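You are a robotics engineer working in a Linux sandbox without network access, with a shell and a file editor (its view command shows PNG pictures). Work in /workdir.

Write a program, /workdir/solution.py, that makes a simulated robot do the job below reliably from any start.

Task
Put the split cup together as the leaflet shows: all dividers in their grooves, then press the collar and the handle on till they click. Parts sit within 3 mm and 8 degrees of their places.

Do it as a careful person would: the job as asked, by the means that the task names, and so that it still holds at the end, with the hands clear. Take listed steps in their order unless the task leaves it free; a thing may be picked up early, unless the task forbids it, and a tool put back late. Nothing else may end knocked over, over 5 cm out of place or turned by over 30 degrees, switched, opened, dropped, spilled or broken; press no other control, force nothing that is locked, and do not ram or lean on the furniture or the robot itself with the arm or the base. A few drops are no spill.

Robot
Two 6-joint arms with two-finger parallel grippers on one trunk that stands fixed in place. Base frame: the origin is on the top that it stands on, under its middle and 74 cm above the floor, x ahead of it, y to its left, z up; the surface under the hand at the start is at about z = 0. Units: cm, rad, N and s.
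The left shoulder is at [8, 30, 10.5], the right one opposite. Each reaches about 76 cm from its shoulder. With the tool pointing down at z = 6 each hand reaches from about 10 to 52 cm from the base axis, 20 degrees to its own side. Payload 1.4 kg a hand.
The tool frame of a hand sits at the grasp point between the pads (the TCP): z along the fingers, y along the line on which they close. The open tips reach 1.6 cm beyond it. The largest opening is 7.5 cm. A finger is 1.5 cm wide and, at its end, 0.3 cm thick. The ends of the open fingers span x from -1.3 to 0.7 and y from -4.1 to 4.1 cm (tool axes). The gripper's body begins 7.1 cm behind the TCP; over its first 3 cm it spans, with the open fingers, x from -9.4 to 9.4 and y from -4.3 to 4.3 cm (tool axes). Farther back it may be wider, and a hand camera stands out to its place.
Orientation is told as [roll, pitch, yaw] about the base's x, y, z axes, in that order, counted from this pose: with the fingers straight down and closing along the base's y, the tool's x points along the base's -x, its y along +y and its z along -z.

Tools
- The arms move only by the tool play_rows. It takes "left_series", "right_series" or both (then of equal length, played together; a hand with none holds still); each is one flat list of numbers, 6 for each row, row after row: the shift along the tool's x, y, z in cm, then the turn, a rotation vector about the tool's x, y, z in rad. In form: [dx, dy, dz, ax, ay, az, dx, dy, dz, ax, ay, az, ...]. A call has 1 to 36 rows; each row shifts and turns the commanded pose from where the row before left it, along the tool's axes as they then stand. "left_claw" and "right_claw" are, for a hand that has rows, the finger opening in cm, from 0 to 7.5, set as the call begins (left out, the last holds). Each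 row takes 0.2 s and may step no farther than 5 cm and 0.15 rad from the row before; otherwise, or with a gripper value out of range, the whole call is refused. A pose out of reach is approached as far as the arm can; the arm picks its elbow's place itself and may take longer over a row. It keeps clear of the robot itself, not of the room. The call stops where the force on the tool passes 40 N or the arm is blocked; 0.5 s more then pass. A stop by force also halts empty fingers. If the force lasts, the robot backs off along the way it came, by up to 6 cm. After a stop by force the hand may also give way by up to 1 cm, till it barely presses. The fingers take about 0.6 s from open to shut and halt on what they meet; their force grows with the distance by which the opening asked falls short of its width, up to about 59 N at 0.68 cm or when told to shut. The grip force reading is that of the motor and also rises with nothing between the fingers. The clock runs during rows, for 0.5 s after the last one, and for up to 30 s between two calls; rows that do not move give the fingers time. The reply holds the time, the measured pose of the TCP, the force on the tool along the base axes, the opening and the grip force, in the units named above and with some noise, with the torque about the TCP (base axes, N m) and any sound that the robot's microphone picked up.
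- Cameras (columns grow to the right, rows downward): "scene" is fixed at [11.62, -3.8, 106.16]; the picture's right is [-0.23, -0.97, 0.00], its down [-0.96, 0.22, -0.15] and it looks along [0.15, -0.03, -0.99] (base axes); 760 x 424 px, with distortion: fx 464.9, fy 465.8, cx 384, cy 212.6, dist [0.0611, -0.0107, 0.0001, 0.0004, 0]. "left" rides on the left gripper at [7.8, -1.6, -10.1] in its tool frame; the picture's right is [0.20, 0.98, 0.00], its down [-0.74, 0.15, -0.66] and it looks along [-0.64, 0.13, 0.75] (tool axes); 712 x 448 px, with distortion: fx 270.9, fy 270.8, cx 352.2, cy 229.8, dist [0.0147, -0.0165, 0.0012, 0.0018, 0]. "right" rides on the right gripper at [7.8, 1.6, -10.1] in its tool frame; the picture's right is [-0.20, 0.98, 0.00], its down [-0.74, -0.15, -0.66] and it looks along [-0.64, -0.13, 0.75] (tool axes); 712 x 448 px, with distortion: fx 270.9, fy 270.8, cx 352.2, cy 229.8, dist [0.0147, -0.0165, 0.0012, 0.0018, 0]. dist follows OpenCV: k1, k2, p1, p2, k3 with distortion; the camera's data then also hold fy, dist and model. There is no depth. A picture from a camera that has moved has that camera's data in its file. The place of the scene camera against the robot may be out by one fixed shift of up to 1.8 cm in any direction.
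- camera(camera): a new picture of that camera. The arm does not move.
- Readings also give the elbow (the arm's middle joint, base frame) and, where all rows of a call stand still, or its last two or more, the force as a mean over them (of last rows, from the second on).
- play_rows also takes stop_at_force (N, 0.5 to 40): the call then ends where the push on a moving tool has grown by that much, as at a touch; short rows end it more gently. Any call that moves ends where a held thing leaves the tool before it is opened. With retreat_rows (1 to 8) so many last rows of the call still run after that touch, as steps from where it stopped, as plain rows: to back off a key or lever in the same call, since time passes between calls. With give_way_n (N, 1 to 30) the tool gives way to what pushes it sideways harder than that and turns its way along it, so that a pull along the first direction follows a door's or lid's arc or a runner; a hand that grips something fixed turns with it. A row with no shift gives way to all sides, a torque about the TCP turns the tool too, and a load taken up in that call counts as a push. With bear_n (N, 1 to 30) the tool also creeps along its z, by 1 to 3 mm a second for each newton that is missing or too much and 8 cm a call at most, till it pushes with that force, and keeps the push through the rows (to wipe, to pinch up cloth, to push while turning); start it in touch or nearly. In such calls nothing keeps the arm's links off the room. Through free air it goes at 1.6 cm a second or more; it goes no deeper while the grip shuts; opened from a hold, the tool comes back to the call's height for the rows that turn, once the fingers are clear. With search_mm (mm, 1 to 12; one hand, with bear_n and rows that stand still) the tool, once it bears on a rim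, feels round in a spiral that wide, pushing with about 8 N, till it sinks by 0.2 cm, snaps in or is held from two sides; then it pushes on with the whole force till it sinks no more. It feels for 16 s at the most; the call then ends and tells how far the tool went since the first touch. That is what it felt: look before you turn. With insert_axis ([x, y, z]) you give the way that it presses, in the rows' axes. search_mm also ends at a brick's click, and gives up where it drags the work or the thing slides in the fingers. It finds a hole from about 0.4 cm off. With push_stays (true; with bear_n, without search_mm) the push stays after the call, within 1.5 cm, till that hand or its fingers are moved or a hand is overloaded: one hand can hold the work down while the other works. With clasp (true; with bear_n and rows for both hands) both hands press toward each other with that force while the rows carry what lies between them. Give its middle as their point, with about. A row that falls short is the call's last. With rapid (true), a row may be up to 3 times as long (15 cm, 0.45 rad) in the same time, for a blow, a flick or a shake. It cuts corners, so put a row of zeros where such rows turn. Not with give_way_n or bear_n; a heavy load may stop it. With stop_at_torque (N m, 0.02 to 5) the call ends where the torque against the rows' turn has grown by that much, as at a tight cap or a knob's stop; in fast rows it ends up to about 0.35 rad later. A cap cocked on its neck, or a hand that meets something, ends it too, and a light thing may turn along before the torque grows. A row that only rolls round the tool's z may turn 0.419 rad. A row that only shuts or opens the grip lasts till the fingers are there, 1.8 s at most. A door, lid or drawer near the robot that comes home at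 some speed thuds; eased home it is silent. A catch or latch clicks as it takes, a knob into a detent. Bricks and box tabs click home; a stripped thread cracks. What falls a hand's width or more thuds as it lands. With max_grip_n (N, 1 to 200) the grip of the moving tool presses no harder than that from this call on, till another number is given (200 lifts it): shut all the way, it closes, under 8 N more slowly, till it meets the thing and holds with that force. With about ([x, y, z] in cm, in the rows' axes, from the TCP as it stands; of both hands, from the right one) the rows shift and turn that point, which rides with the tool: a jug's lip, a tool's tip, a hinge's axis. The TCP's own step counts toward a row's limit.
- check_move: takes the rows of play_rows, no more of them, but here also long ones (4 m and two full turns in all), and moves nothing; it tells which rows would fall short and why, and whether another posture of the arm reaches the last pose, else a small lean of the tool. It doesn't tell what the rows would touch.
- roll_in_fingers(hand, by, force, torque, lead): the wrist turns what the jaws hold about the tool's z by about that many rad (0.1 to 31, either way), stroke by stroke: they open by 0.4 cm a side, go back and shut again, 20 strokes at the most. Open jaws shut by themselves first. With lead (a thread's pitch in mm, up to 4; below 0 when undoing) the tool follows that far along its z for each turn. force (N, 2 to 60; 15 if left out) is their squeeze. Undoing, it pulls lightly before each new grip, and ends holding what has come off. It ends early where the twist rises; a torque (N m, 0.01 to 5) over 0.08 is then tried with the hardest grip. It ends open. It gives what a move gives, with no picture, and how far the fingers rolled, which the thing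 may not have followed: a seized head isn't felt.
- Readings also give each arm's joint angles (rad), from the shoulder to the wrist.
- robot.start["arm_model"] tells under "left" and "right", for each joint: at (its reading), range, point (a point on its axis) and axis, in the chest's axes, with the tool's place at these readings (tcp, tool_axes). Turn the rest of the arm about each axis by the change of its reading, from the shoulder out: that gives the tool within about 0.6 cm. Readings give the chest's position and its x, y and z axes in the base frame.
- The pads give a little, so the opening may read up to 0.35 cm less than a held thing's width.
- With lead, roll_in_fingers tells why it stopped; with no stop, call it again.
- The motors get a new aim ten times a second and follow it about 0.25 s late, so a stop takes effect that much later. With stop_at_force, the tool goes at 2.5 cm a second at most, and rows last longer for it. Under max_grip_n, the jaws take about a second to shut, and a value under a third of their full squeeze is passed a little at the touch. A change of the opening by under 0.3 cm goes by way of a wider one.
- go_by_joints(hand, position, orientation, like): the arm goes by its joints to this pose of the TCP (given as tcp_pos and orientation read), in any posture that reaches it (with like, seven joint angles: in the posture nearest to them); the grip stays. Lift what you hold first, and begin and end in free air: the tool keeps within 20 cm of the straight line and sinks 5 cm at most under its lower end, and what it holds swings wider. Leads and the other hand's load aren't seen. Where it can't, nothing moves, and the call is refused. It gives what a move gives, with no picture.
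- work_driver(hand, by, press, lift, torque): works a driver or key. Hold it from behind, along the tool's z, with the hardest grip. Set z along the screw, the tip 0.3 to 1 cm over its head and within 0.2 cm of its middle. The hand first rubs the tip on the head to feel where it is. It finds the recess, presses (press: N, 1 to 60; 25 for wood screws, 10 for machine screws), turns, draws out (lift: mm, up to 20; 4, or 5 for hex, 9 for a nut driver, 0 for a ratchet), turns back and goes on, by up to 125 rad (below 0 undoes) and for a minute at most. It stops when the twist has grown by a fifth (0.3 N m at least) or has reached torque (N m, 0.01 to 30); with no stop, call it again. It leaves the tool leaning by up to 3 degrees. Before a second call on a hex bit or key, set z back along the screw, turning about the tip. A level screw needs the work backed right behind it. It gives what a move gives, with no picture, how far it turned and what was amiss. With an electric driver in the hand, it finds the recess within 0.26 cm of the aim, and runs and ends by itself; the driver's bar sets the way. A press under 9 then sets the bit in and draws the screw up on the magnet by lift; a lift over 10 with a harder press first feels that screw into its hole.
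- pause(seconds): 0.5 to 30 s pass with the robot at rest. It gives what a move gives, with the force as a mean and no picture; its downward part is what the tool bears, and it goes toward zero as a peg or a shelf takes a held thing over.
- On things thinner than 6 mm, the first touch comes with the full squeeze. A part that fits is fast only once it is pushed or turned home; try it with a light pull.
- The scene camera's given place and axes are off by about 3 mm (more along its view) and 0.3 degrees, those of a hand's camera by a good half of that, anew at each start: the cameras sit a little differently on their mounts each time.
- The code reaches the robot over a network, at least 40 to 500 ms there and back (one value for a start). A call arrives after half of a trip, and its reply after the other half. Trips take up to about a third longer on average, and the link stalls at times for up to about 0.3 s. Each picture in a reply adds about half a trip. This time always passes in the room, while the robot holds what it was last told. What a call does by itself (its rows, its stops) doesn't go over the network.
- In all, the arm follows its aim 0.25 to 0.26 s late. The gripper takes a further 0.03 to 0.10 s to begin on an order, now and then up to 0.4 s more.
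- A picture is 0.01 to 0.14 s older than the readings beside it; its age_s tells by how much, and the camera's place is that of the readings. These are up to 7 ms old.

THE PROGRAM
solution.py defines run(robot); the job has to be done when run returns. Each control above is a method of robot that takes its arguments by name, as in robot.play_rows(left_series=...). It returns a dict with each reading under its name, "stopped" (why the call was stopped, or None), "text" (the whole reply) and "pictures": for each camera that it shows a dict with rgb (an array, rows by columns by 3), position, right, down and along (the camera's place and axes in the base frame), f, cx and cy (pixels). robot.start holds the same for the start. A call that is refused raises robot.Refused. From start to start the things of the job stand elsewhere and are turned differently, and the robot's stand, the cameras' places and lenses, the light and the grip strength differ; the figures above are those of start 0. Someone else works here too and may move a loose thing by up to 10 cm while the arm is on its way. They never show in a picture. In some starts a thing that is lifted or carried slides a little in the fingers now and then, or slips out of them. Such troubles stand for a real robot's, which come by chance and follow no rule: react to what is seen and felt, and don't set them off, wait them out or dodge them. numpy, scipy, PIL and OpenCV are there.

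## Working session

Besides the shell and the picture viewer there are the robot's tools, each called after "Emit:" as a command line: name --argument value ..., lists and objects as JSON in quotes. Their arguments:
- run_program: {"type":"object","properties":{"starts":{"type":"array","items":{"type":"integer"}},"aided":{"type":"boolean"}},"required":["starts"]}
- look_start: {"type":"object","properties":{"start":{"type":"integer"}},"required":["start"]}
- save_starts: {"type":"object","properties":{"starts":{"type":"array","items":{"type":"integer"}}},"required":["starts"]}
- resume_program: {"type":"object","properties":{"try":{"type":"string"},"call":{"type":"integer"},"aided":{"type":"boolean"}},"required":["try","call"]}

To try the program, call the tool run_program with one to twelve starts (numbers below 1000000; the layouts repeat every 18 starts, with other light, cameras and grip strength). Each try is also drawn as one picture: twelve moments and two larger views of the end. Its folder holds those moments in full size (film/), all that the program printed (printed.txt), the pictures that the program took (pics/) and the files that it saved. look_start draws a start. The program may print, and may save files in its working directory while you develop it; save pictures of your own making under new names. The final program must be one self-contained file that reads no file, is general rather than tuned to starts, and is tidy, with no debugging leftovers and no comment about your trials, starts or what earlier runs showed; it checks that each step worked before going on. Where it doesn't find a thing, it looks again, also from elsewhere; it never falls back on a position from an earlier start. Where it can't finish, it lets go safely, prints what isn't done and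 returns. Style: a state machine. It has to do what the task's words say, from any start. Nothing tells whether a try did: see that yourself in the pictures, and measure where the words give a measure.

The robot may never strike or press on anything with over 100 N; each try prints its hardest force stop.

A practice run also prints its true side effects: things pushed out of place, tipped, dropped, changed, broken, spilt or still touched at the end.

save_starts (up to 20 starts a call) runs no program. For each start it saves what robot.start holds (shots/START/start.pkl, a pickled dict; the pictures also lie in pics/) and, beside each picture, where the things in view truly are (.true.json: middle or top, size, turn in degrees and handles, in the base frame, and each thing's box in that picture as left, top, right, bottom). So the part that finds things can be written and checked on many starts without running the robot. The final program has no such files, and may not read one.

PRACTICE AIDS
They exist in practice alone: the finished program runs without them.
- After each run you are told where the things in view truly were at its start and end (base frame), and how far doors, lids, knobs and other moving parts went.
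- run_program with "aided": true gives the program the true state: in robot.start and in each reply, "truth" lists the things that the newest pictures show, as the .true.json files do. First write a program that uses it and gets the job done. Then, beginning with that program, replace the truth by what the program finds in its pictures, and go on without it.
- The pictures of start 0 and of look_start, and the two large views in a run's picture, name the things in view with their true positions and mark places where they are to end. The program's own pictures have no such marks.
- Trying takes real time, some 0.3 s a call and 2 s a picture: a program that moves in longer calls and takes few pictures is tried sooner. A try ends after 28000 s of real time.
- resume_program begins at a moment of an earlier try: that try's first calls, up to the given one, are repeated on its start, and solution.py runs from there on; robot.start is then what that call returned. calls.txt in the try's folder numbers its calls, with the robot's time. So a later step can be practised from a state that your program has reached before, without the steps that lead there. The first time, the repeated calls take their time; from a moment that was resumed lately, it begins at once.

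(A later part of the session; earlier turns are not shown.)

```bash
cd /workdir; cat dev/fitlib.py; cat dev/f2.py dev/f3.py dev/f4.py; sed -n '/^def run/,$p' solution.py; cat dev/mont.py dev/crop.py; ls runs/003_start8 runs/003_start8/pics | head -80; cat shots/0/pics/*scene*.true.json
```

```text
import pickle
for f in ['a_math','b_solid','d_view']: exec(open(f'/workdir/src/{f}.py').read())
np.set_printoptions(precision=3, suppress=True, linewidth=170)
def overlay(v,items,box=None,z=3,gain=1.3):
    pts=[]
    for mem,T,oth in items:
        for s,_,i,px,ac in v.group_edges(mem,T,oth):
            off,st=v.measure(s.shade,px,ac,2); pts.append(np.c_[px,ac,off,st])
    pts=np.vstack(pts)
    c=((pts[:,:2].min(0)+pts[:,:2].max(0))/2).astype(int); w,h=box
    im=cv2.copyMakeBorder(v.rgb[:,:,::-1],400,400,400,400,0)[c[1]+400-h//2:c[1]+400+h//2,c[0]+400-w//2:c[0]+400+w//2]
    im=np.clip(cv2.resize(im,None,fx=z,fy=z,interpolation=cv2.INTER_CUBIC)*gain,0,255).astype(np.uint8)
    for x,y,a,b,off,st in pts:
        p=(int((x-c[0]+w//2+.5)*z),int((y-c[1]+h//2+.5)*z))
        cv2.circle(im,p,1,(0,255,0) if st>0.02 and abs(off)<0.8 else (0,0,255),-1)
    return im[::-1,::-1]
def tile(a,cols,out):
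    a=list(a)
    while len(a)%cols:a.append(a[0]*0)
    cv2.imwrite(out,np.vstack([np.hstack(a[j:j+cols]) for j in range(0,len(a),cols)]))

from scipy.optimize import least_squares
def calibrate(build,params,free,views,poses,shade,creases,extra=[],reaches=(4,3,2.5,2,1.5),sig=0.3):
    """joint fit of the model's parameters and the poses"""
    params=dict(params);p0=dict(params)
    for reach in reaches:
        S=Solid(build(**params),shade,creases); data=[]
        for v,T in zip(views,poses):
            i,px,ac=v.edges(S,T,[(s,T@p,0) for s,p in extra]); off,st=v.measure(shade,px,ac,reach)
            k=st>0.02; data.append((S.rows[i[k]],(px+ac*off[:,None])[k],ac[k],np.sqrt(np.clip((st[k]-.012)/.06,0,1))))
        def res(x):
            p=dict(params); p.update({k:params[k]+x[j] for j,k in enumerate(free)}); V=np.vstack(build(**p)); out=[np.array([(p[k]-p0[k])/sig*.5 for k in free])]
            for j,(v,T,(r,tg,ac,w)) in enumerate(zip(views,poses,data)):
                P=V[r[:,0].astype(int)]*(1-r[:,2:3])+V[r[:,1].astype(int)]*r[:,2:3]
                out.append(w*np.sum((v.project(apply(nudge(T,x[len(free)+6*j:][:6]),P))-tg)*ac,1))
            return np.concatenate(out)
        r=least_squares(res,np.zeros(len(free)+6*len(views)),loss='cauchy',f_scale=0.3*reach,max_nfev=12,diff_step=None)
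        params.update({k:params[k]+r.x[j] for j,k in enumerate(free)})
        poses=[nudge(T,r.x[len(free)+6*j:][:6]) for j,T in enumerate(poses)]
        print(reach,round(np.median(np.abs(r.fun)),3),{k:round(float(params[k]),3) for k in free})
    return params,poses
def defaults(f):
    import inspect
    return {k:v.default for k,v in inspect.signature(f).parameters.items() if v.default is not inspect._empty}
from base import ik,fk
from fitlib import *
exec(open('m0.py').read())
log={l[0]:l for l in pickle.load(open('../runs/003_start8/log.pkl','rb'))}
P,poses=pickle.load(open('cupfits.pkl','rb'))
W=pose([29.5,-8,1.8],rz(-pi/2))
names=[n for n in poses if n!='div_e']
V={n:mkview(log[n]) for n in log}
def res(x,show=False):
    out=[x[:6]/0.1*.1,x[6:9]/.2*.1,x[9:12]/.005*.1]
    for n in names:
        T=fk(ik(log[n][3],-1)+x[:6],-1)@nudge(inv(V[n].tool),x[6:12])@poses[n]
        e=twist_between(W,T)
        if show: print(n,e[:3],np.degrees(e[3:]))
        out.append(e*[1,1,1,15,15,15])
    return np.concatenate(out)
r=least_squares(res,np.zeros(12));print(np.degrees(r.x[:6]),r.x[6:]);res(r.x,True)
x=r.x
cams={n:fk(ik(log[n][3],-1)+x[:6],-1)@nudge(inv(V[n].tool),x[6:12]) for n in log if n[:3] in('cup','han','col')}
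pickle.dump(cams,open('cams.pkl','wb'))
# rectified top views
ims=[]
def rect(n,F,z,half=(7.5,6),s=45):
    xs,ys=np.meshgrid(np.arange(-half[0],half[0],1/s),np.arange(half[1],-half[1],-1/s))
    px=V[n].project(apply(inv(cams[n])@F,np.stack([xs,ys,xs*0+z],-1))).astype(np.float32)
    im=np.clip(cv2.remap(V[n].rgb[:,:,::-1],px,None,cv2.INTER_CUBIC)*2.0,0,255).astype(np.uint8)
    for a in range(-7,8):
        for b in range(-6,7): cv2.circle(im,(int((a+half[0])*s),int((half[1]-b)*s)),2 if a*b==0 else 1,(0,255,255),-1)
    return im
F=pose([44.1,-14,1.8],rz(radians(17)))
tile([rect(n,F,1.4) for n in ['col_0','col_2','col_4','col_5']],2,'/tmp/a.png')
F=pose([28.1,-26.8,1.8],rz(radians(144)))
tile([rect(n,F,1.6,(4,4),55) for n in ['han_0','han_1','han_2','han_3','han_4','han_5']],3,'/tmp/b.png')
from fitlib import *
exec(open('m0.py').read())
log={l[0]:l for l in pickle.load(open('../runs/003_start8/log.pkl','rb'))}
cams=pickle.load(open('cams.pkl','rb'))
def go(build,W,names,fixed,show,box_,z,FL):
    P=defaults(build); S=Solid(build(),'dark',True,step=.15); FL=(Solid([FL]),I)
    views=[mkview(log[n]) for n in names]
    poses=[coarse(v,[(S,I),FL],inv(cams[n])@W,spread(1,.02)).pose for n,v in zip(names,views)]
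    P,poses=calibrate(build,P,[k for k in P if k not in fixed],views,poses,'dark',True,[FL],reaches=(4,3,2.5,2,1.5))
    S=Solid(build(**P),'dark',True);ims=[]
    for n,v,T in zip(names,views,poses):
        f=v.fit([(S,I),FL],T,spread(3,.2),reaches=(2.5,1.5)); e=twist_between(W,cams[n]@f.pose)
        print(n,round(f.share,2),f.count,e[:3],np.degrees(e[3:]),np.sqrt(np.diag(f.cov)))
        if n in show: ims.append(overlay(v,[([(S,I),FL],f.pose,())],box_,z,gain=1.9))
    return ims
tile(go(collar_pieces,pose([44.1,-14,1.8],rz(radians(17)))@pose([1.35,0,0]),['col_0','col_2','col_3','col_4','col_5','cup_c','cup_d','cup_k','cup_l','cup_i'],['b','t','hp','top'],['col_0','col_4','cup_d','cup_l'],(240,190),2.8,box(-12,12,-12,12,-1,.3)),2,'/tmp/a.png')
tile(go(handle_pieces,pose([28.1,-26.8,2.6],rz(radians(144))@rx(pi/2))@pose([-1.8,0,1.55]),[f'han_{i}' for i in range(7)]+['cup_f'],['low','w','wb'],['han_0','han_2','han_3'],(140,140),3,box(-9,9,-2,-.6,-9,9)),3,'/tmp/b.png')
from base import ik,fk
from fitlib import *
exec(open('m0.py').read())
L=pickle.load(open('../runs/003_start8/log.pkl','rb'));log={l[0]:l for l in L}
P,poses=pickle.load(open('cupfits.pkl','rb'));cams=pickle.load(open('cams.pkl','rb'))
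W=pose([29.5,-8,1.8],rz(-pi/2))
V={n:mkview(log[n]) for n in log}
cup=[(Solid(cup_pieces(**P),'light',True),I),(Solid(nest_pieces()),I)]
col=[(Solid(collar_pieces(a=4.62,h=1.55,xi=3.47,xs=3.44,yi=3.96,tip=7.3,hp=1.25),'dark',True),I),(Solid([box(-12,12,-12,12,-1,.3)]),I)]
Wc=pose([44.1,-14,1.8],rz(radians(17)))@pose([1.35,0,0])
M=[]
for n in poses:
    if n!='div_e': f=V[n].fit(cup,poses[n],spread(3,.2),reaches=(2,1.5)); M.append((n,W,f))
for n in ['col_0','col_2','col_3','col_4','col_5']:
    f=coarse(V[n],col,inv(cams[n])@Wc,spread(2,.1)); M.append((n,Wc,f))
order=[l[0] for l in L]
def torques(q):
    s2=q[1];s3=q[1]+q[2];s4=s3+q[3]
    T=fk(q,-1);R=rz(-q[0]);com=R@(T[:3,3]-4*T[:3,0]-14*T[:3,2]-[6,-30,0])
    x2=2;x3=2+26.4*np.sin(s2);x4=x3+24.5*np.cos(s3)+6*np.sin(s3)
    m=1.3
    t4=m*(com[0]-x4);t3=m*(com[0]-x3)+0.5*(x4-x3)+0.9*(x4-x3)/2;t2=t3+(m+1.4)*(x3-x2)+1.4*(x3-x2)/2
    t5=-m*0.8*(com[1])*np.cos(s4)
    return np.array([0,t2,t3,t4,t5,0])*0.0981
for use in [(0,0),(1,0),(0,1),(1,1)]:
    def res(x,show=False):
        out=[x[:6]/0.05,x[6:9]/.2,x[9:12]/.004,x[12:18]/.02,x[18:24]/.01]
        for n,Wo,f in M:
            q=ik(log[n][3],-1); prev=ik(log[order[order.index(n)-1]][3],-1); prev=q-.1 if prev is None else prev
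            T=fk(q+x[:6]+use[0]*x[12:18]*torques(q)+use[1]*x[18:24]*np.tanh((q-prev)/.02),-1)@nudge(inv(V[n].tool),x[6:12])@f.pose
            e=twist_between(Wo,T)
            if show: print(n,e[:3],np.degrees(e[3:]),torques(q)[1:5])
            out.append(np.linalg.cholesky(inv(f.cov+spread(.08,.003))).T@e)
        return np.concatenate(out)
    r=least_squares(res,np.zeros(24));print(use,r.cost,np.degrees(r.x[:6]),r.x[6:12],r.x[12:18],r.x[18:])
res(r.x,True)
def run(robot):
    L, R = Arm(robot, 'left'), Arm(robot, 'right')
    d=np.radians
    def shot(a, p, Rm, name, how='joint'):
        T=pose(p,Rm)
        if margin(T,a.sy)<0.04: print('skip',name,margin(T,a.sy)); return
        getattr(a,how)(T, hold=2); a.shot(name)
        print(name, ik(T,a.sy), a.q()-ik(T,a.sy))
    R.line(pose([38,-30,16],tool(0,d(20))))
    L.line(pose([38,30,16],tool(0,d(20))))
    # cup by right
    shot(R,[32,-12,16],tool(d(45),d(10)),'cup_a')
    shot(R,[29.5,-5,13],tool(d(90),d(5)),'cup_b')
    shot(R,[29.5,-9,12],tool(d(90),d(0)),'cup_c')
    shot(R,[29.5,-12.5,12],tool(d(90),d(0)),'cup_d')
    shot(R,[33,-9,12],tool(d(0),d(0)),'cup_e')
    shot(R,[30,-13,12],tool(d(0),d(0)),'cup_f')
    shot(R,[35,-13,11],tool(d(0),d(-10)),'cup_g')
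    shot(R,[32,-13,12],tool(d(-45),d(0)),'cup_h')
    shot(R,[29,-13,12],tool(d(-80),d(0)),'cup_i')
    shot(R,[29.5,-3,11.5],tool(d(90),d(-12)),'cup_j')
    shot(R,[29.5,-16,13],tool(d(90),d(10)),'cup_k')
    shot(R,[29.5,-18,8],tool(d(90),d(10)),'cup_l')
    # handle (28.1,-26.8)
    for i,az in enumerate([90,45,0,-45,-90]):
        shot(R,[28.1+2*np.cos(d(az)),-26.8+2*np.sin(d(az)),7],tool(d(az),0),f'han_{i}')
    shot(R,[31,-26.8,6],tool(0,d(-15)),'han_5')
    shot(R,[34,-27,13],tool(0,0),'han_6')
    # collar (44.1,-14)
    shot(R,[44,-14,10],tool(d(20),d(5)),'col_0')
    shot(R,[47,-13,7],tool(d(20),d(0)),'col_1')
    shot(R,[45,-11,7],tool(d(70),d(0)),'col_2')
    shot(R,[43,-11,7],tool(d(115),d(0)),'col_3')
    shot(R,[46,-15,9],tool(d(-30),d(0)),'col_4')
    shot(R,[44,-17,9],tool(d(-80),d(0)),'col_5')
    R.line(pose([40,-17,16],tool(d(-30),d(15))))
    shot(R,[30,-14,18],tool(d(90),d(45)),'pre')
    # dividers by left
    shot(L,[30,18,17],tool(0,d(15)),'div_a')
    shot(L,[26.5,18,16],tool(0,d(10)),'div_b')
    shot(L,[23,18,15],tool(0,d(20)),'div_c')
    shot(L,[23,6,15],tool(0,d(20)),'div_d')
    shot(L,[27,6,16.5],tool(0,d(15)),'div_e')
    shot(L,[30,12,17],tool(d(-45),d(15)),'div_f')
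    shot(L,[30,10,18],tool(d(-90),d(25)),'div_g')
    shot(L,[30,2,20],tool(d(-60),d(35)),'grip_l')
    R.shot('grip_r')
    shot(L,[32,0,20],tool(d(0),d(35)),'grip_l2')
    R.shot('grip_r2')
    L.line(L.cmd,claw=0,hold=4); L.shot('grip_l3'); R.shot('grip_r3')
    L.line(L.cmd,claw=3,hold=4); L.shot('grip_l4')
    # deadband test
    shot(L,[32,15,20],tool(d(-20),d(35)),'x')
    shot(R,[29.5,-12,16],tool(d(90),d(25)),'y')
    q0=ik(R.cmd,-1); out=[]
    for k in list(range(1,9))+list(range(7,-9,-1))+list(range(-7,1)):
        q=q0+k*np.array([.003,.003,-.003,.006,.006,.006]); R.play([fk(q,-1)])
        print(k,(ik(R.read(),-1)-q0)*1000,R.last['right_wrist_force'],R.last['right_ft_torque'])
    pickle.dump(L.log+R.log, open('log.pkl', 'wb'))
import cv2,sys,numpy as np
# usage: mont.py out cols scale names...
out,cols,sc=sys.argv[1],int(sys.argv[2]),float(sys.argv[3])
a=[]
for n in sys.argv[4:]:
    i=cv2.imread(n if n.endswith('.png') else n+'.png')
    i=np.clip(255*(i/255.)**0.7,0,255).astype(np.uint8)
    if i.shape[1]==712: i=i[::-1,::-1]
    i=cv2.resize(i,(int(712*sc),int(448*sc)),interpolation=cv2.INTER_AREA)
    cv2.putText(i,n[-22:],(3,15),0,0.5,(0,255,255));a.append(i)
while len(a)%cols:a.append(a[0]*0)
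cv2.imwrite(out,np.vstack([np.hstack(a[j:j+cols]) for j in range(0,len(a),cols)]))
import cv2,sys,numpy as np
# usage: crop.py out cols w h zoom gamma name:cx:cy ...   (coordinates in the 180-degree-turned picture)
out,cols,w,h,z,g=sys.argv[1],int(sys.argv[2]),int(sys.argv[3]),int(sys.argv[4]),float(sys.argv[5]),float(sys.argv[6])
a=[]
for n in sys.argv[7:]:
    n,cx,cy=n.split(':');cx=int(cx);cy=int(cy)
    i=cv2.imread(n if n.endswith('.png') else n+'.png')
    if i.shape[1]==712: i=i[::-1,::-1]
    i=cv2.copyMakeBorder(i,300,300,300,300,0)[cy+300-h//2:cy+300+h//2,cx+300-w//2:cx+300+w//2]
    i=cv2.resize(i,None,fx=z,fy=z,interpolation=cv2.INTER_CUBIC)
    i=np.clip(255*(i/255.)**0.8*g,0,255).astype(np.uint8)
    cv2.putText(i,n[-20:],(3,15),0,0.5,(0,255,255));a.append(i)
while len(a)%cols:a.append(a[0]*0)
cv2.imwrite(out,np.vstack([np.hstack(a[j:j+cols]) for j in range(0,len(a),cols)]))
runs/003_start8:
calls.txt
col_0.png
col_2.png
col_3.png
col_4.png
col_5.png
cup_a.png
cup_b.png
cup_c.png
cup_d.png
cup_e.png
cup_f.png
cup_h.png
cup_i.png
cup_k.png
cup_l.png
div_a.png
div_b.png
div_c.png
div_d.png
div_e.png
div_f.png
div_g.png
film
film.png
grip_l.png
grip_l2.png
grip_l3.png
grip_l4.png
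grip_r.png
grip_r2.png
grip_r3.png
han_0.png
han_1.png
han_2.png
han_3.png
han_4.png
han_5.png
han_6.png
log.pkl
pics
pre.png
printed.txt
solution.py
x.png
y.png

runs/003_start8/pics:
000_left.json
000_left.png
000_right.json
000_right.png
000_scene.json
000_scene.png
005_right.json
005_right.png
007_right.json
007_right.png
009_right.json
009_right.png
012_right.json
012_right.png
014_right.json
014_right.png
017_right.json
017_right.png
019_right.json
019_right.png
021_right.json
021_right.png
025_right.json
025_right.png
027_right.json
027_right.png
029_right.json
029_right.png
032_right.json
032_right.png
034_right.json
{"time_s": 0.0, "things": [{"name": "tall divider", "centre": [26.5, 6.0, 7.2], "size": [7.9, 0.3, 10.8], "yaw": -90.0, "tilt": 0, "foot_top_z": [1.8, 12.6], "box": [308, 227, 346, 240]}, {"name": "tall divider", "centre": [33.5, 18.0, 7.2], "size": [7.9, 0.3, 10.8], "yaw": -90.0, "tilt": 0, "foot_top_z": [1.8, 12.6], "box": [246, 207, 289, 221]}, {"name": "short divider", "centre": [26.5, 18.0, 6.3], "size": [7.9, 0.3, 9.0], "yaw": -90.0, "tilt": 0, "foot_top_z": [1.8, 10.8], "box": [251, 240, 294, 251]}, {"name": "short divider", "centre": [33.5, 6.0, 6.3], "size": [7.9, 0.3, 9.0], "yaw": -90.0, "tilt": 0, "foot_top_z": [1.8, 10.8], "box": [301, 196, 340, 209]}, {"name": "spout collar", "centre": [38.0, -35.1, 2.7], "size": [12.0, 9.7, 1.8], "yaw": -168.0, "tilt": 0, "foot_top_z": [1.8, 3.6], "box": [468, 121, 511, 178]}, {"name": "cup handle", "centre": [47.3, -14.1, 2.6], "size": [5.0, 1.6, 5.5], "yaw": 137.0, "tilt": 90, "foot_top_z": [1.8, 3.4], "box": [380, 114, 403, 144]}, {"name": "split cup", "centre": [29.5, -9.1, 5.3], "size": [10.7, 9.0, 7.0], "yaw": -90.0, "tilt": 0, "foot_top_z": [1.8, 8.8], "box": [363, 180, 416, 232]}, {"name": "divider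 board", "centre": [35.5, -8.0, 3.4], "size": [72.0, 32.0, 6.8], "yaw": -90.0, "tilt": 0, "foot_top_z": [0.0, 6.8], "box": [215, 102, 542, 289]}, {"name": "folded teal painting shirt", "centre": [38.0, 56.5, 3.1], "size": [18.9, 22.9, 2.1], "yaw": -89.0, "tilt": 0, "foot_top_z": [2.1, 4.2], "box": [42, 182, 140, 292]}, {"name": "folded teal painting shirt", "centre": [39.0, 56.9, 1.0], "size": [18.9, 22.9, 2.1], "yaw": -91.0, "tilt": 0, "foot_top_z": [-0.2, 2.2], "box": [64, 183, 113, 195]}, {"name": "split cup leaflet", "centre": [63.1, -10.8, 13.3], "size": [42.0, 19.3, 26.5], "yaw": -90.0, "tilt": 0, "foot_top_z": [0.0, 26.5], "box": [244, -2, 464, 128]}, {"name": "red long-sleeved shirt", "centre": [11.2, 57.4, 2.5], "corners": [[2.9, 64.8, 2.0], [11.1, 46.5, 3.2], [19.6, 55.6, 4.3], [12.2, 69.6, 0.3]], "top_z": 7.8, "box": [45, 318, 157, 410]}]}
```

View /workdir/start0/pics/000_scene.png

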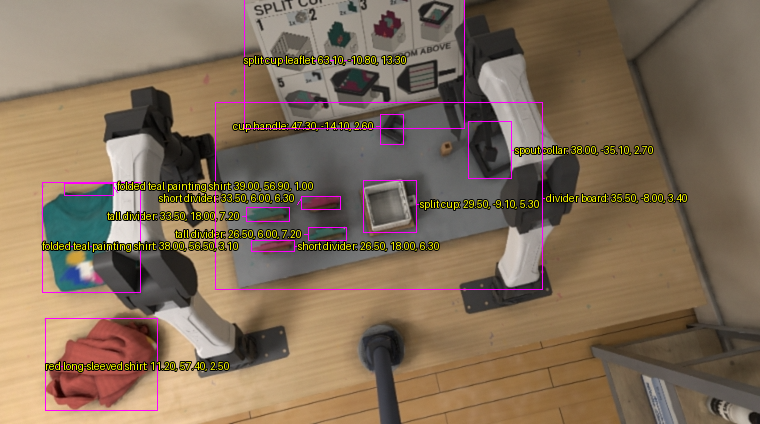

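```bash
cd /workdir/runs/003_start8; python3 ../../dev/mont.py /tmp/a.png 3 0.66 cup_a cup_c cup_k div_a div_c div_g grip_l grip_r grip_l3 han_0 col_0 pre; cat film/../printed.txt | tail -30; cd /workdir; for i in $(seq 0 17); do python3 - <<E
import json
t=json.load(open('shots/$i/pics/000_scene.true.json'))['things']
print($i,[(x['name'][-6:],x['centre'],x.get('yaw'),x.get('tilt')) for x in t if x['name'] in('spout collar','cup handle','split cup')])
E
done
```

```text
3 [  5.515  11.675 -12.075  22.398  15.999  18.614] [-1.1, -0.9, 0.4] [-0.04, 0.01, -0.04]
4 [  9.113  11.371 -13.454  24.605  26.894  28.408] [4.1, 0.8, 2.6] [-0.04, -0.06, -0.01]
5 [  9.428  12.502 -12.882  26.916  31.683  31.517] [-0.4, -1.4, -0.4] [-0.03, -0.02, 0.0]
6 [ 12.75   14.93  -16.584  36.654  35.45   38.08 ] [-1.0, -1.9, -1.0] [0.01, -0.06, -0.02]
7 [ 17.923  15.746 -17.161  38.893  39.395  37.168] [-0.3, -1.5, -2.1] [-0.01, -0.05, 0.02]
8 [ 22.275  19.894 -19.998  46.798  44.516  46.792] [-0.8, -2.0, -1.4] [0.02, 0.02, -0.02]
7 [ 20.317  22.323 -24.313  49.834  42.821  47.117] [-0.4, -0.3, -1.0] [0.03, 0.01, 0.05]
6 [ 17.547  21.8   -24.17   45.27   38.849  43.114] [-0.8, -0.5, -0.9] [-0.04, -0.01, 0.02]
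5 [ 17.7    19.804 -21.288  35.9    31.823  30.58 ] [0.7, 0.1, 0.6] [0.02, 0.05, 0.03]
4 [ 15.356  19.134 -20.695  33.998  29.411  30.094] [0.4, 0.5, 1.1] [-0.01, 0.01, 0.02]
3 [  9.422  10.6   -10.808  20.002  22.941  22.539] [4.2, 2.7, 3.9] [-0.06, 0.11, -0.02]
2 [  7.441  10.438 -11.713  19.317  18.431  13.673] [0.7, 0.3, 1.1] [0.0, 0.05, 0.01]
1 [  2.167   8.38  -11.033  13.41   12.587  11.202] [4.4, 2.8, 3.9] [-0.04, 0.08, 0.12]
0 [ 0.385  3.023 -4.654  4.445  6.312  2.667] [-0.9, -0.4, -0.3] [0.01, 0.07, 0.02]
-1 [-3.011 -0.321 -0.911 -1.199  0.439 -4.297] [1.8, 0.7, 2.1] [0.03, 0.02, 0.02]
-2 [-5.727  0.857 -2.568 -1.728 -6.356 -3.992] [0.8, 0.7, 0.4] [-0.02, 0.05, 0.04]
-3 [ -7.045  -0.533  -1.097  -4.537 -13.169 -13.711] [-0.1, 1.6, -0.7] [-0.02, -0.01, 0.03]
-4 [ -9.617 -11.061   6.451 -20.086 -18.438 -20.525] [1.1, 1.4, 1.0] [-0.03, 0.05, 0.0]
-5 [-12.427 -15.769  12.047 -26.962 -25.282 -28.097] [-0.2, 1.6, 0.2] [-0.01, 0.05, 0.04]
-6 [-15.001 -14.375  10.462 -28.597 -31.764 -33.5  ] [1.2, 0.2, 0.4] [0.0, 0.05, 0.04]
-7 [-16.571 -15.069  12.235 -35.044 -38.439 -41.922] [0.2, 0.8, 0.8] [-0.01, 0.02, 0.06]
-8 [-20.646 -19.057  16.529 -41.298 -44.286 -48.249] [1.0, 0.9, 0.6] [0.02, 0.04, 0.06]
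-7 [-19.558 -18.723  16.11  -39.967 -43.173 -44.298] [0.8, -0.3, 0.0] [-0.01, 0.01, -0.04]
-6 [-16.776 -18.603  16.364 -39.951 -42.828 -43.067] [0.6, 0.2, 1.0] [0.0, -0.03, 0.01]
-5 [-15.771 -17.504  14.816 -32.639 -35.035 -34.59 ] [-1.1, 0.1, -0.5] [-0.03, -0.05, -0.04]
-4 [-14.862 -17.288  14.596 -27.349 -29.837 -28.274] [-1.5, -0.6, -1.2] [-0.04, -0.01, 0.0]
-3 [ -9.749 -12.495  11.68  -21.099 -24.034 -22.048] [0.1, -1.3, -1.2] [-0.01, 0.0, -0.03]
-2 [ -5.235 -10.016   6.413 -12.663 -20.097 -18.8  ] [-1.0, -1.0, -0.8] [-0.02, 0.02, -0.03]
-1 [ -2.719  -5.018   3.83   -7.642 -14.923 -10.376] [1.3, -0.4, 0.9] [-0.01, -0.01, -0.04]
0 [-0.144 -2.136  0.02   1.651 -9.276 -1.646] [-1.3, -1.1, -1.2] [0.02, -0.04, -0.03]
0 [('collar', [38.0, -35.1, 2.7], -168.0, 0), ('handle', [47.3, -14.1, 2.6], 137.0, 90), ('it cup', [29.5, -9.1, 5.3], -90.0, 0)]
1 [('collar', [29.8, -24.7, 2.7], 135.0, 0), ('handle', [42.7, 9.4, 2.6], -104.0, 90), ('it cup', [29.5, -9.1, 5.3], -90.0, 0)]
2 [('collar', [34.8, -26.2, 2.7], -5.0, 0), ('handle', [26.4, -24.3, 2.6], 179.0, 90), ('it cup', [29.5, 0.9, 5.3], -90.0, 0)]
3 [('collar', [24.6, -22.3, 2.7], 135.0, 0), ('handle', [47.7, 4.5, 2.6], -131.0, 90), ('it cup', [29.5, 0.9, 5.3], -90.0, 0)]
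4 [('collar', [22.5, -29.3, 2.7], -14.0, 0), ('handle', [44.3, -22.0, 3.6], -154.0, 31), ('it cup', [29.5, -9.1, 5.3], -90.0, 0)]
5 [('collar', [22.2, -24.6, 2.7], -21.0, 0), ('handle', [36.7, -34.0, 2.6], -91.0, 90), ('it cup', [29.5, -9.1, 5.3], -90.0, 0)]
6 [('collar', [40.2, -31.6, 2.7], 29.0, 0), ('handle', [40.6, -6.9, 2.6], -65.0, 90), ('it cup', [29.5, -14.1, 5.3], -90.0, 0)]
7 [('collar', [45.2, -17.9, 2.7], -177.0, 0), ('handle', [41.1, 1.8, 2.6], 145.0, 90), ('it cup', [29.5, -9.1, 5.3], -90.0, 0)]
8 [('collar', [44.1, -14.0, 2.7], 17.0, 0), ('handle', [28.1, -26.8, 2.6], 144.0, 90), ('it cup', [29.5, -9.1, 5.3], -90.0, 0)]
9 [('collar', [24.5, -22.7, 2.7], 86.0, 0), ('handle', [23.5, 10.6, 2.6], -97.0, 90), ('it cup', [29.5, 0.9, 5.3], -90.0, 0)]
10 [('collar', [38.7, -17.4, 2.7], 108.0, 0), ('handle', [47.9, 6.9, 2.6], 163.0, 90), ('it cup', [29.5, 0.9, 5.3], -90.0, 0)]
11 [('collar', [33.7, -21.4, 2.7], 124.0, 0), ('handle', [45.6, -2.5, 2.6], -15.0, 90), ('it cup', [29.5, -4.0, 5.3], -90.0, 0)]
12 [('collar', [20.9, -21.2, 2.7], -33.0, 0), ('handle', [45.0, 10.1, 2.6], -36.0, 90), ('it cup', [29.5, 0.9, 5.3], -90.0, 0)]
13 [('collar', [25.9, -24.2, 2.7], 69.0, 0), ('handle', [20.3, -11.7, 2.6], 64.0, 90), ('it cup', [29.5, -9.1, 5.3], -90.0, 0)]
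14 [('collar', [28.1, -33.1, 2.7], 33.0, 0), ('handle', [40.7, -34.2, 2.6], -128.0, 90), ('it cup', [29.5, -9.1, 5.3], -90.0, 0)]
15 [('collar', [24.6, -16.3, 2.7], -115.0, 0), ('handle', [45.8, -6.5, 2.6], -9.0, 90), ('it cup', [29.5, 0.9, 5.3], -90.0, 0)]
16 [('collar', [23.5, -31.5, 2.7], 58.0, 0), ('handle', [41.6, -0.3, 2.6], -45.0, 90), ('it cup', [29.5, -14.1, 5.3], -90.0, 0)]
17 [('collar', [24.3, -30.6, 2.7], 171.0, 0), ('handle', [37.2, -8.4, 2.6], 35.0, 90), ('it cup', [29.5, -9.1, 5.3], -90.0, 0)]
```

View /tmp/a.png

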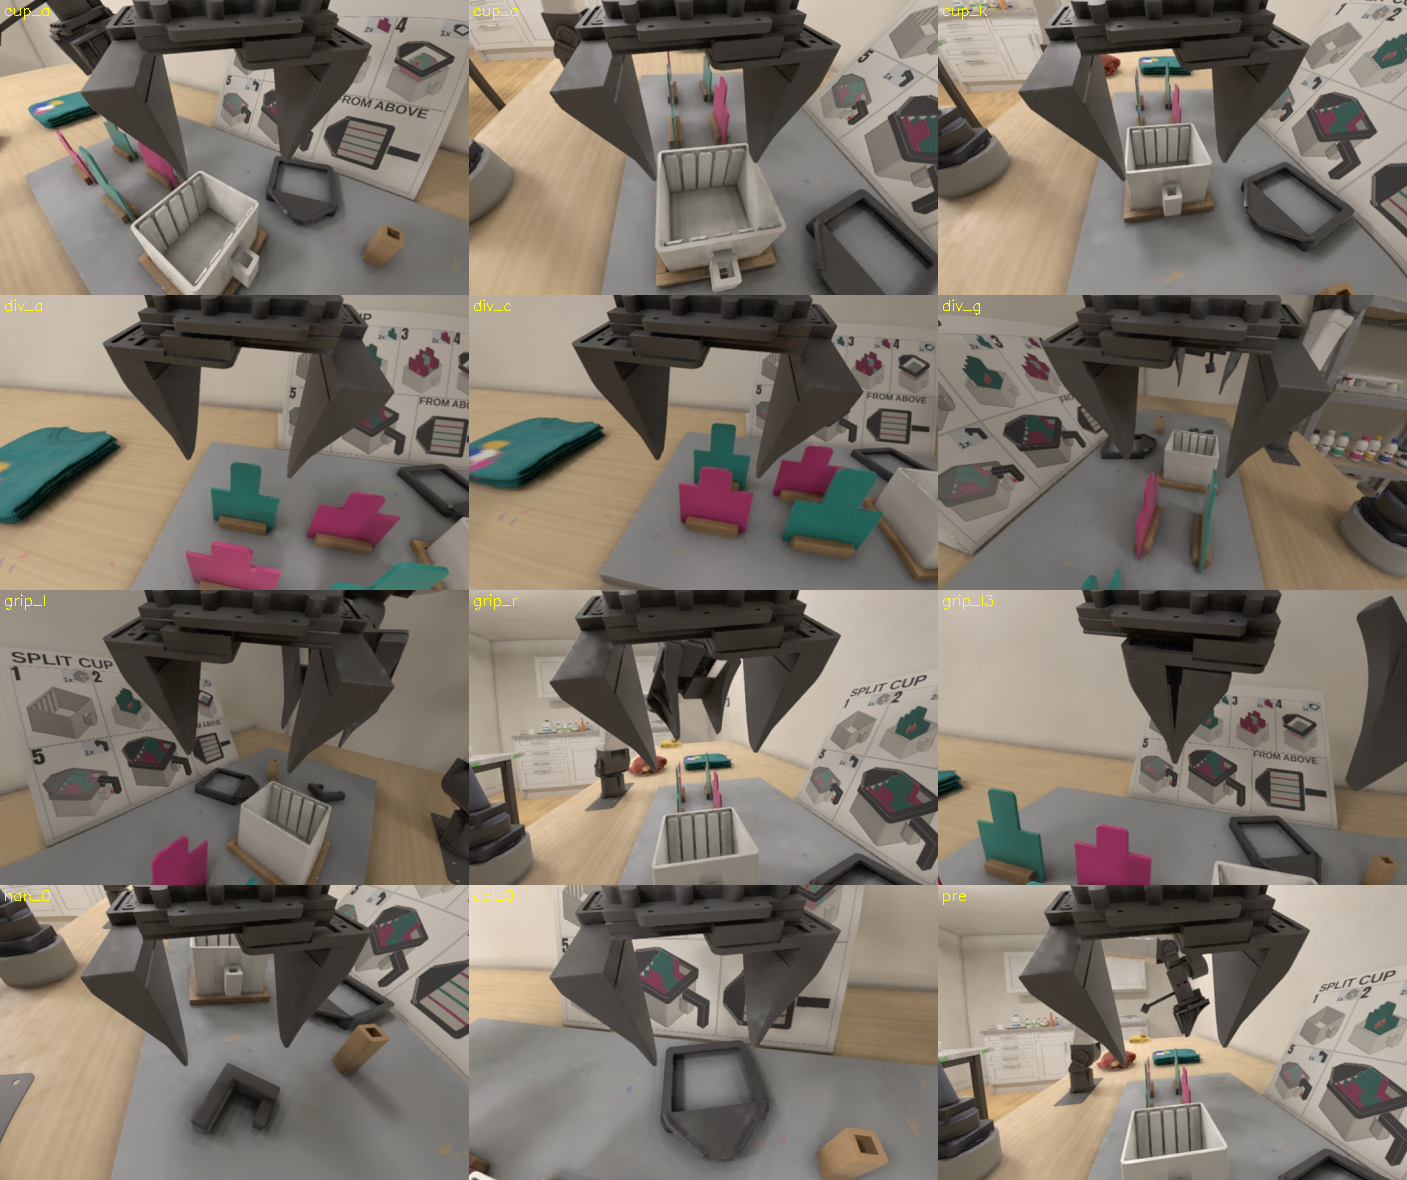

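```bash
cd /workdir/dev; python3 -c "
import pickle;print({k:round(float(v),3) for k,v in pickle.load(open('cupfits.pkl','rb'))[0].items()})
s=pickle.load(open('../shots/6/start.pkl','rb'));print({k:(v if k not in('pictures','arm_model','text') else '...') for k,v in s.items()}); print({k:v for k,v in s['pictures']['scene'].items() if k!='rgb'}); print({k:v for k,v in s['pictures']['left'].items() if k!='rgb'})"; head -c 1200 ../runs/003_start8/calls.txt; python3 mont.py /tmp/a.png 3 0.7 ../shots/{2,4,6,10,12,14}/pics/000_scene.png; df -h /workdir | tail -1
```

```text
{'L': 4.307, 'W': 4.5, 't': 0.315, 'H': 7.0, 'r': 0.449, 'pitch': 1.673, 'g': 0.366, 'depth': 0.396, 'top': 6.551, 'ch': 0.042, 'floor': 0.3, 'lx0': 4.7, 'lx1': 6.39, 'lw': 0.891, 'lz0': 2.181, 'lz1': 5.008, 'hw': 0.495, 'hx': 5.494}
{'stopped': None, 'text': '...', 'time': 0.0, 'left_tcp_pos': [39.73, 29.65, 11.02], 'left_orientation': [-0.005, 0.023, 0.002], 'left_wrist_force': [0.5, -0.2, -0.3], 'left_ft_torque': [0.01, 0.01, -0.05], 'left_opening': 7.5, 'left_grip_force': 0.1, 'left_joint angles': [0.007, 0.449, 0.0, 1.337, 1.379, 1.564, 0.007], 'left_elbow': [19.59, 29.82, 34.32], 'right_tcp_pos': [39.66, -29.67, 11.87], 'right_orientation': [0.005, 0.038, 0.0], 'right_wrist_force': [-0.2, -0.3, -0.7], 'right_ft_torque': [0.0, -0.02, -0.01], 'right_opening': 7.48, 'right_grip_force': 0.1, 'right_joint angles': [0.007, 0.464, 0.0, 1.283, 1.433, 1.566, 0.007], 'right_elbow': [19.7, -30.23, 33.93], 'chest position': [0.01, -0.0, 10.51], 'chest axes': [[1.0, 0.0, 0.0], [0.0, 1.0, 0.0], [0.0, 0.0, 1.0]], 'pictures': '...', 'arm_model': '...'}
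{'position': array([-29.73, -78.06,  99.66]), 'right': array([ 0.7725, -0.635 ,  0.    ]), 'down': array([-0.4254, -0.5175, -0.7425]), 'along': array([ 0.4715,  0.5736, -0.6699]), 'f': 557.6, 'cx': 384.0, 'cy': 212.6, 'fy': 558.7, 'dist': array([ 0.0611, -0.0107,  0.0001,  0.0004,  0.    ]), 'model': 'radial', 'age_s': 0.098}
{'position': array([32.15, 28.11, 21.19]), 'right': array([-2.054e-01,  9.787e-01, -2.000e-04]), 'down': array([0.7531, 0.1582, 0.6386]), 'along': array([ 0.625 ,  0.131 , -0.7695]), 'f': 270.9, 'cx': 352.2, 'cy': 229.8, 'fy': 270.8, 'dist': array([ 0.0147, -0.0165,  0.0012,  0.0018,  0.    ]), 'model': 'radial', 'age_s': 0.107}
1 1.5 s play_rows
2 3.0 s play_rows
3 5.2 s play_rows
4 5.4 s camera
5 7.8 s play_rows
6 7.9 s camera
7 9.5 s play_rows
8 9.7 s camera
9 11.1 s play_rows
10 11.3 s camera
11 14.9 s play_rows
12 15.1 s camera
13 16.6 s play_rows
14 16.8 s camera
15 19.2 s play_rows
16 19.4 s camera
17 21.6 s play_rows
18 21.7 s camera
19 27.4 s play_rows
20 27.6 s camera
21 29.1 s play_rows
22 29.3 s camera
23 30.9 s play_rows
24 31.1 s camera
25 33.5 s play_rows
26 33.6 s camera
27 36.0 s play_rows
28 36.2 s camera
29 38.6 s play_rows
30 38.7 s camera
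31 41.1 s play_rows
32 41.3 s camera
33 44.9 s play_rows
34 45.1 s camera
35 46.7 s play_rows
36 46.8 s camera
37 49.0 s play_rows
38 49.2 s camera
39 51.9 s play_rows
40 52.1 s camera
41 54.5 s play_rows
42 54.7 s camera
43 59.7 s play_rows
44 59.9 s camera
45 62.5 s play_rows
46 62.7 s camera
47 65.1 s play_rows
48 69.6 s play_rows
49 69.8 s camera
50 71.8 s play_rows
51 71.9 s camera
52 73.3 s play_rows
53 73.5 s camera
54 75.1 s play_rows
55 75.2 s camera
56 77.2 s play_rows
57 77.4 s camera
58 79.0 s play_rows
59 79.1 s camera
60 81.5 s play_rows
61 81.7 s camera
62 84.1 s play_rows
63 84.2 s camera
64 86.4 s play_rows
65 86.6 s camera
66 86.9 s /dev/vda        252G  1.6G   80G   2% /
```

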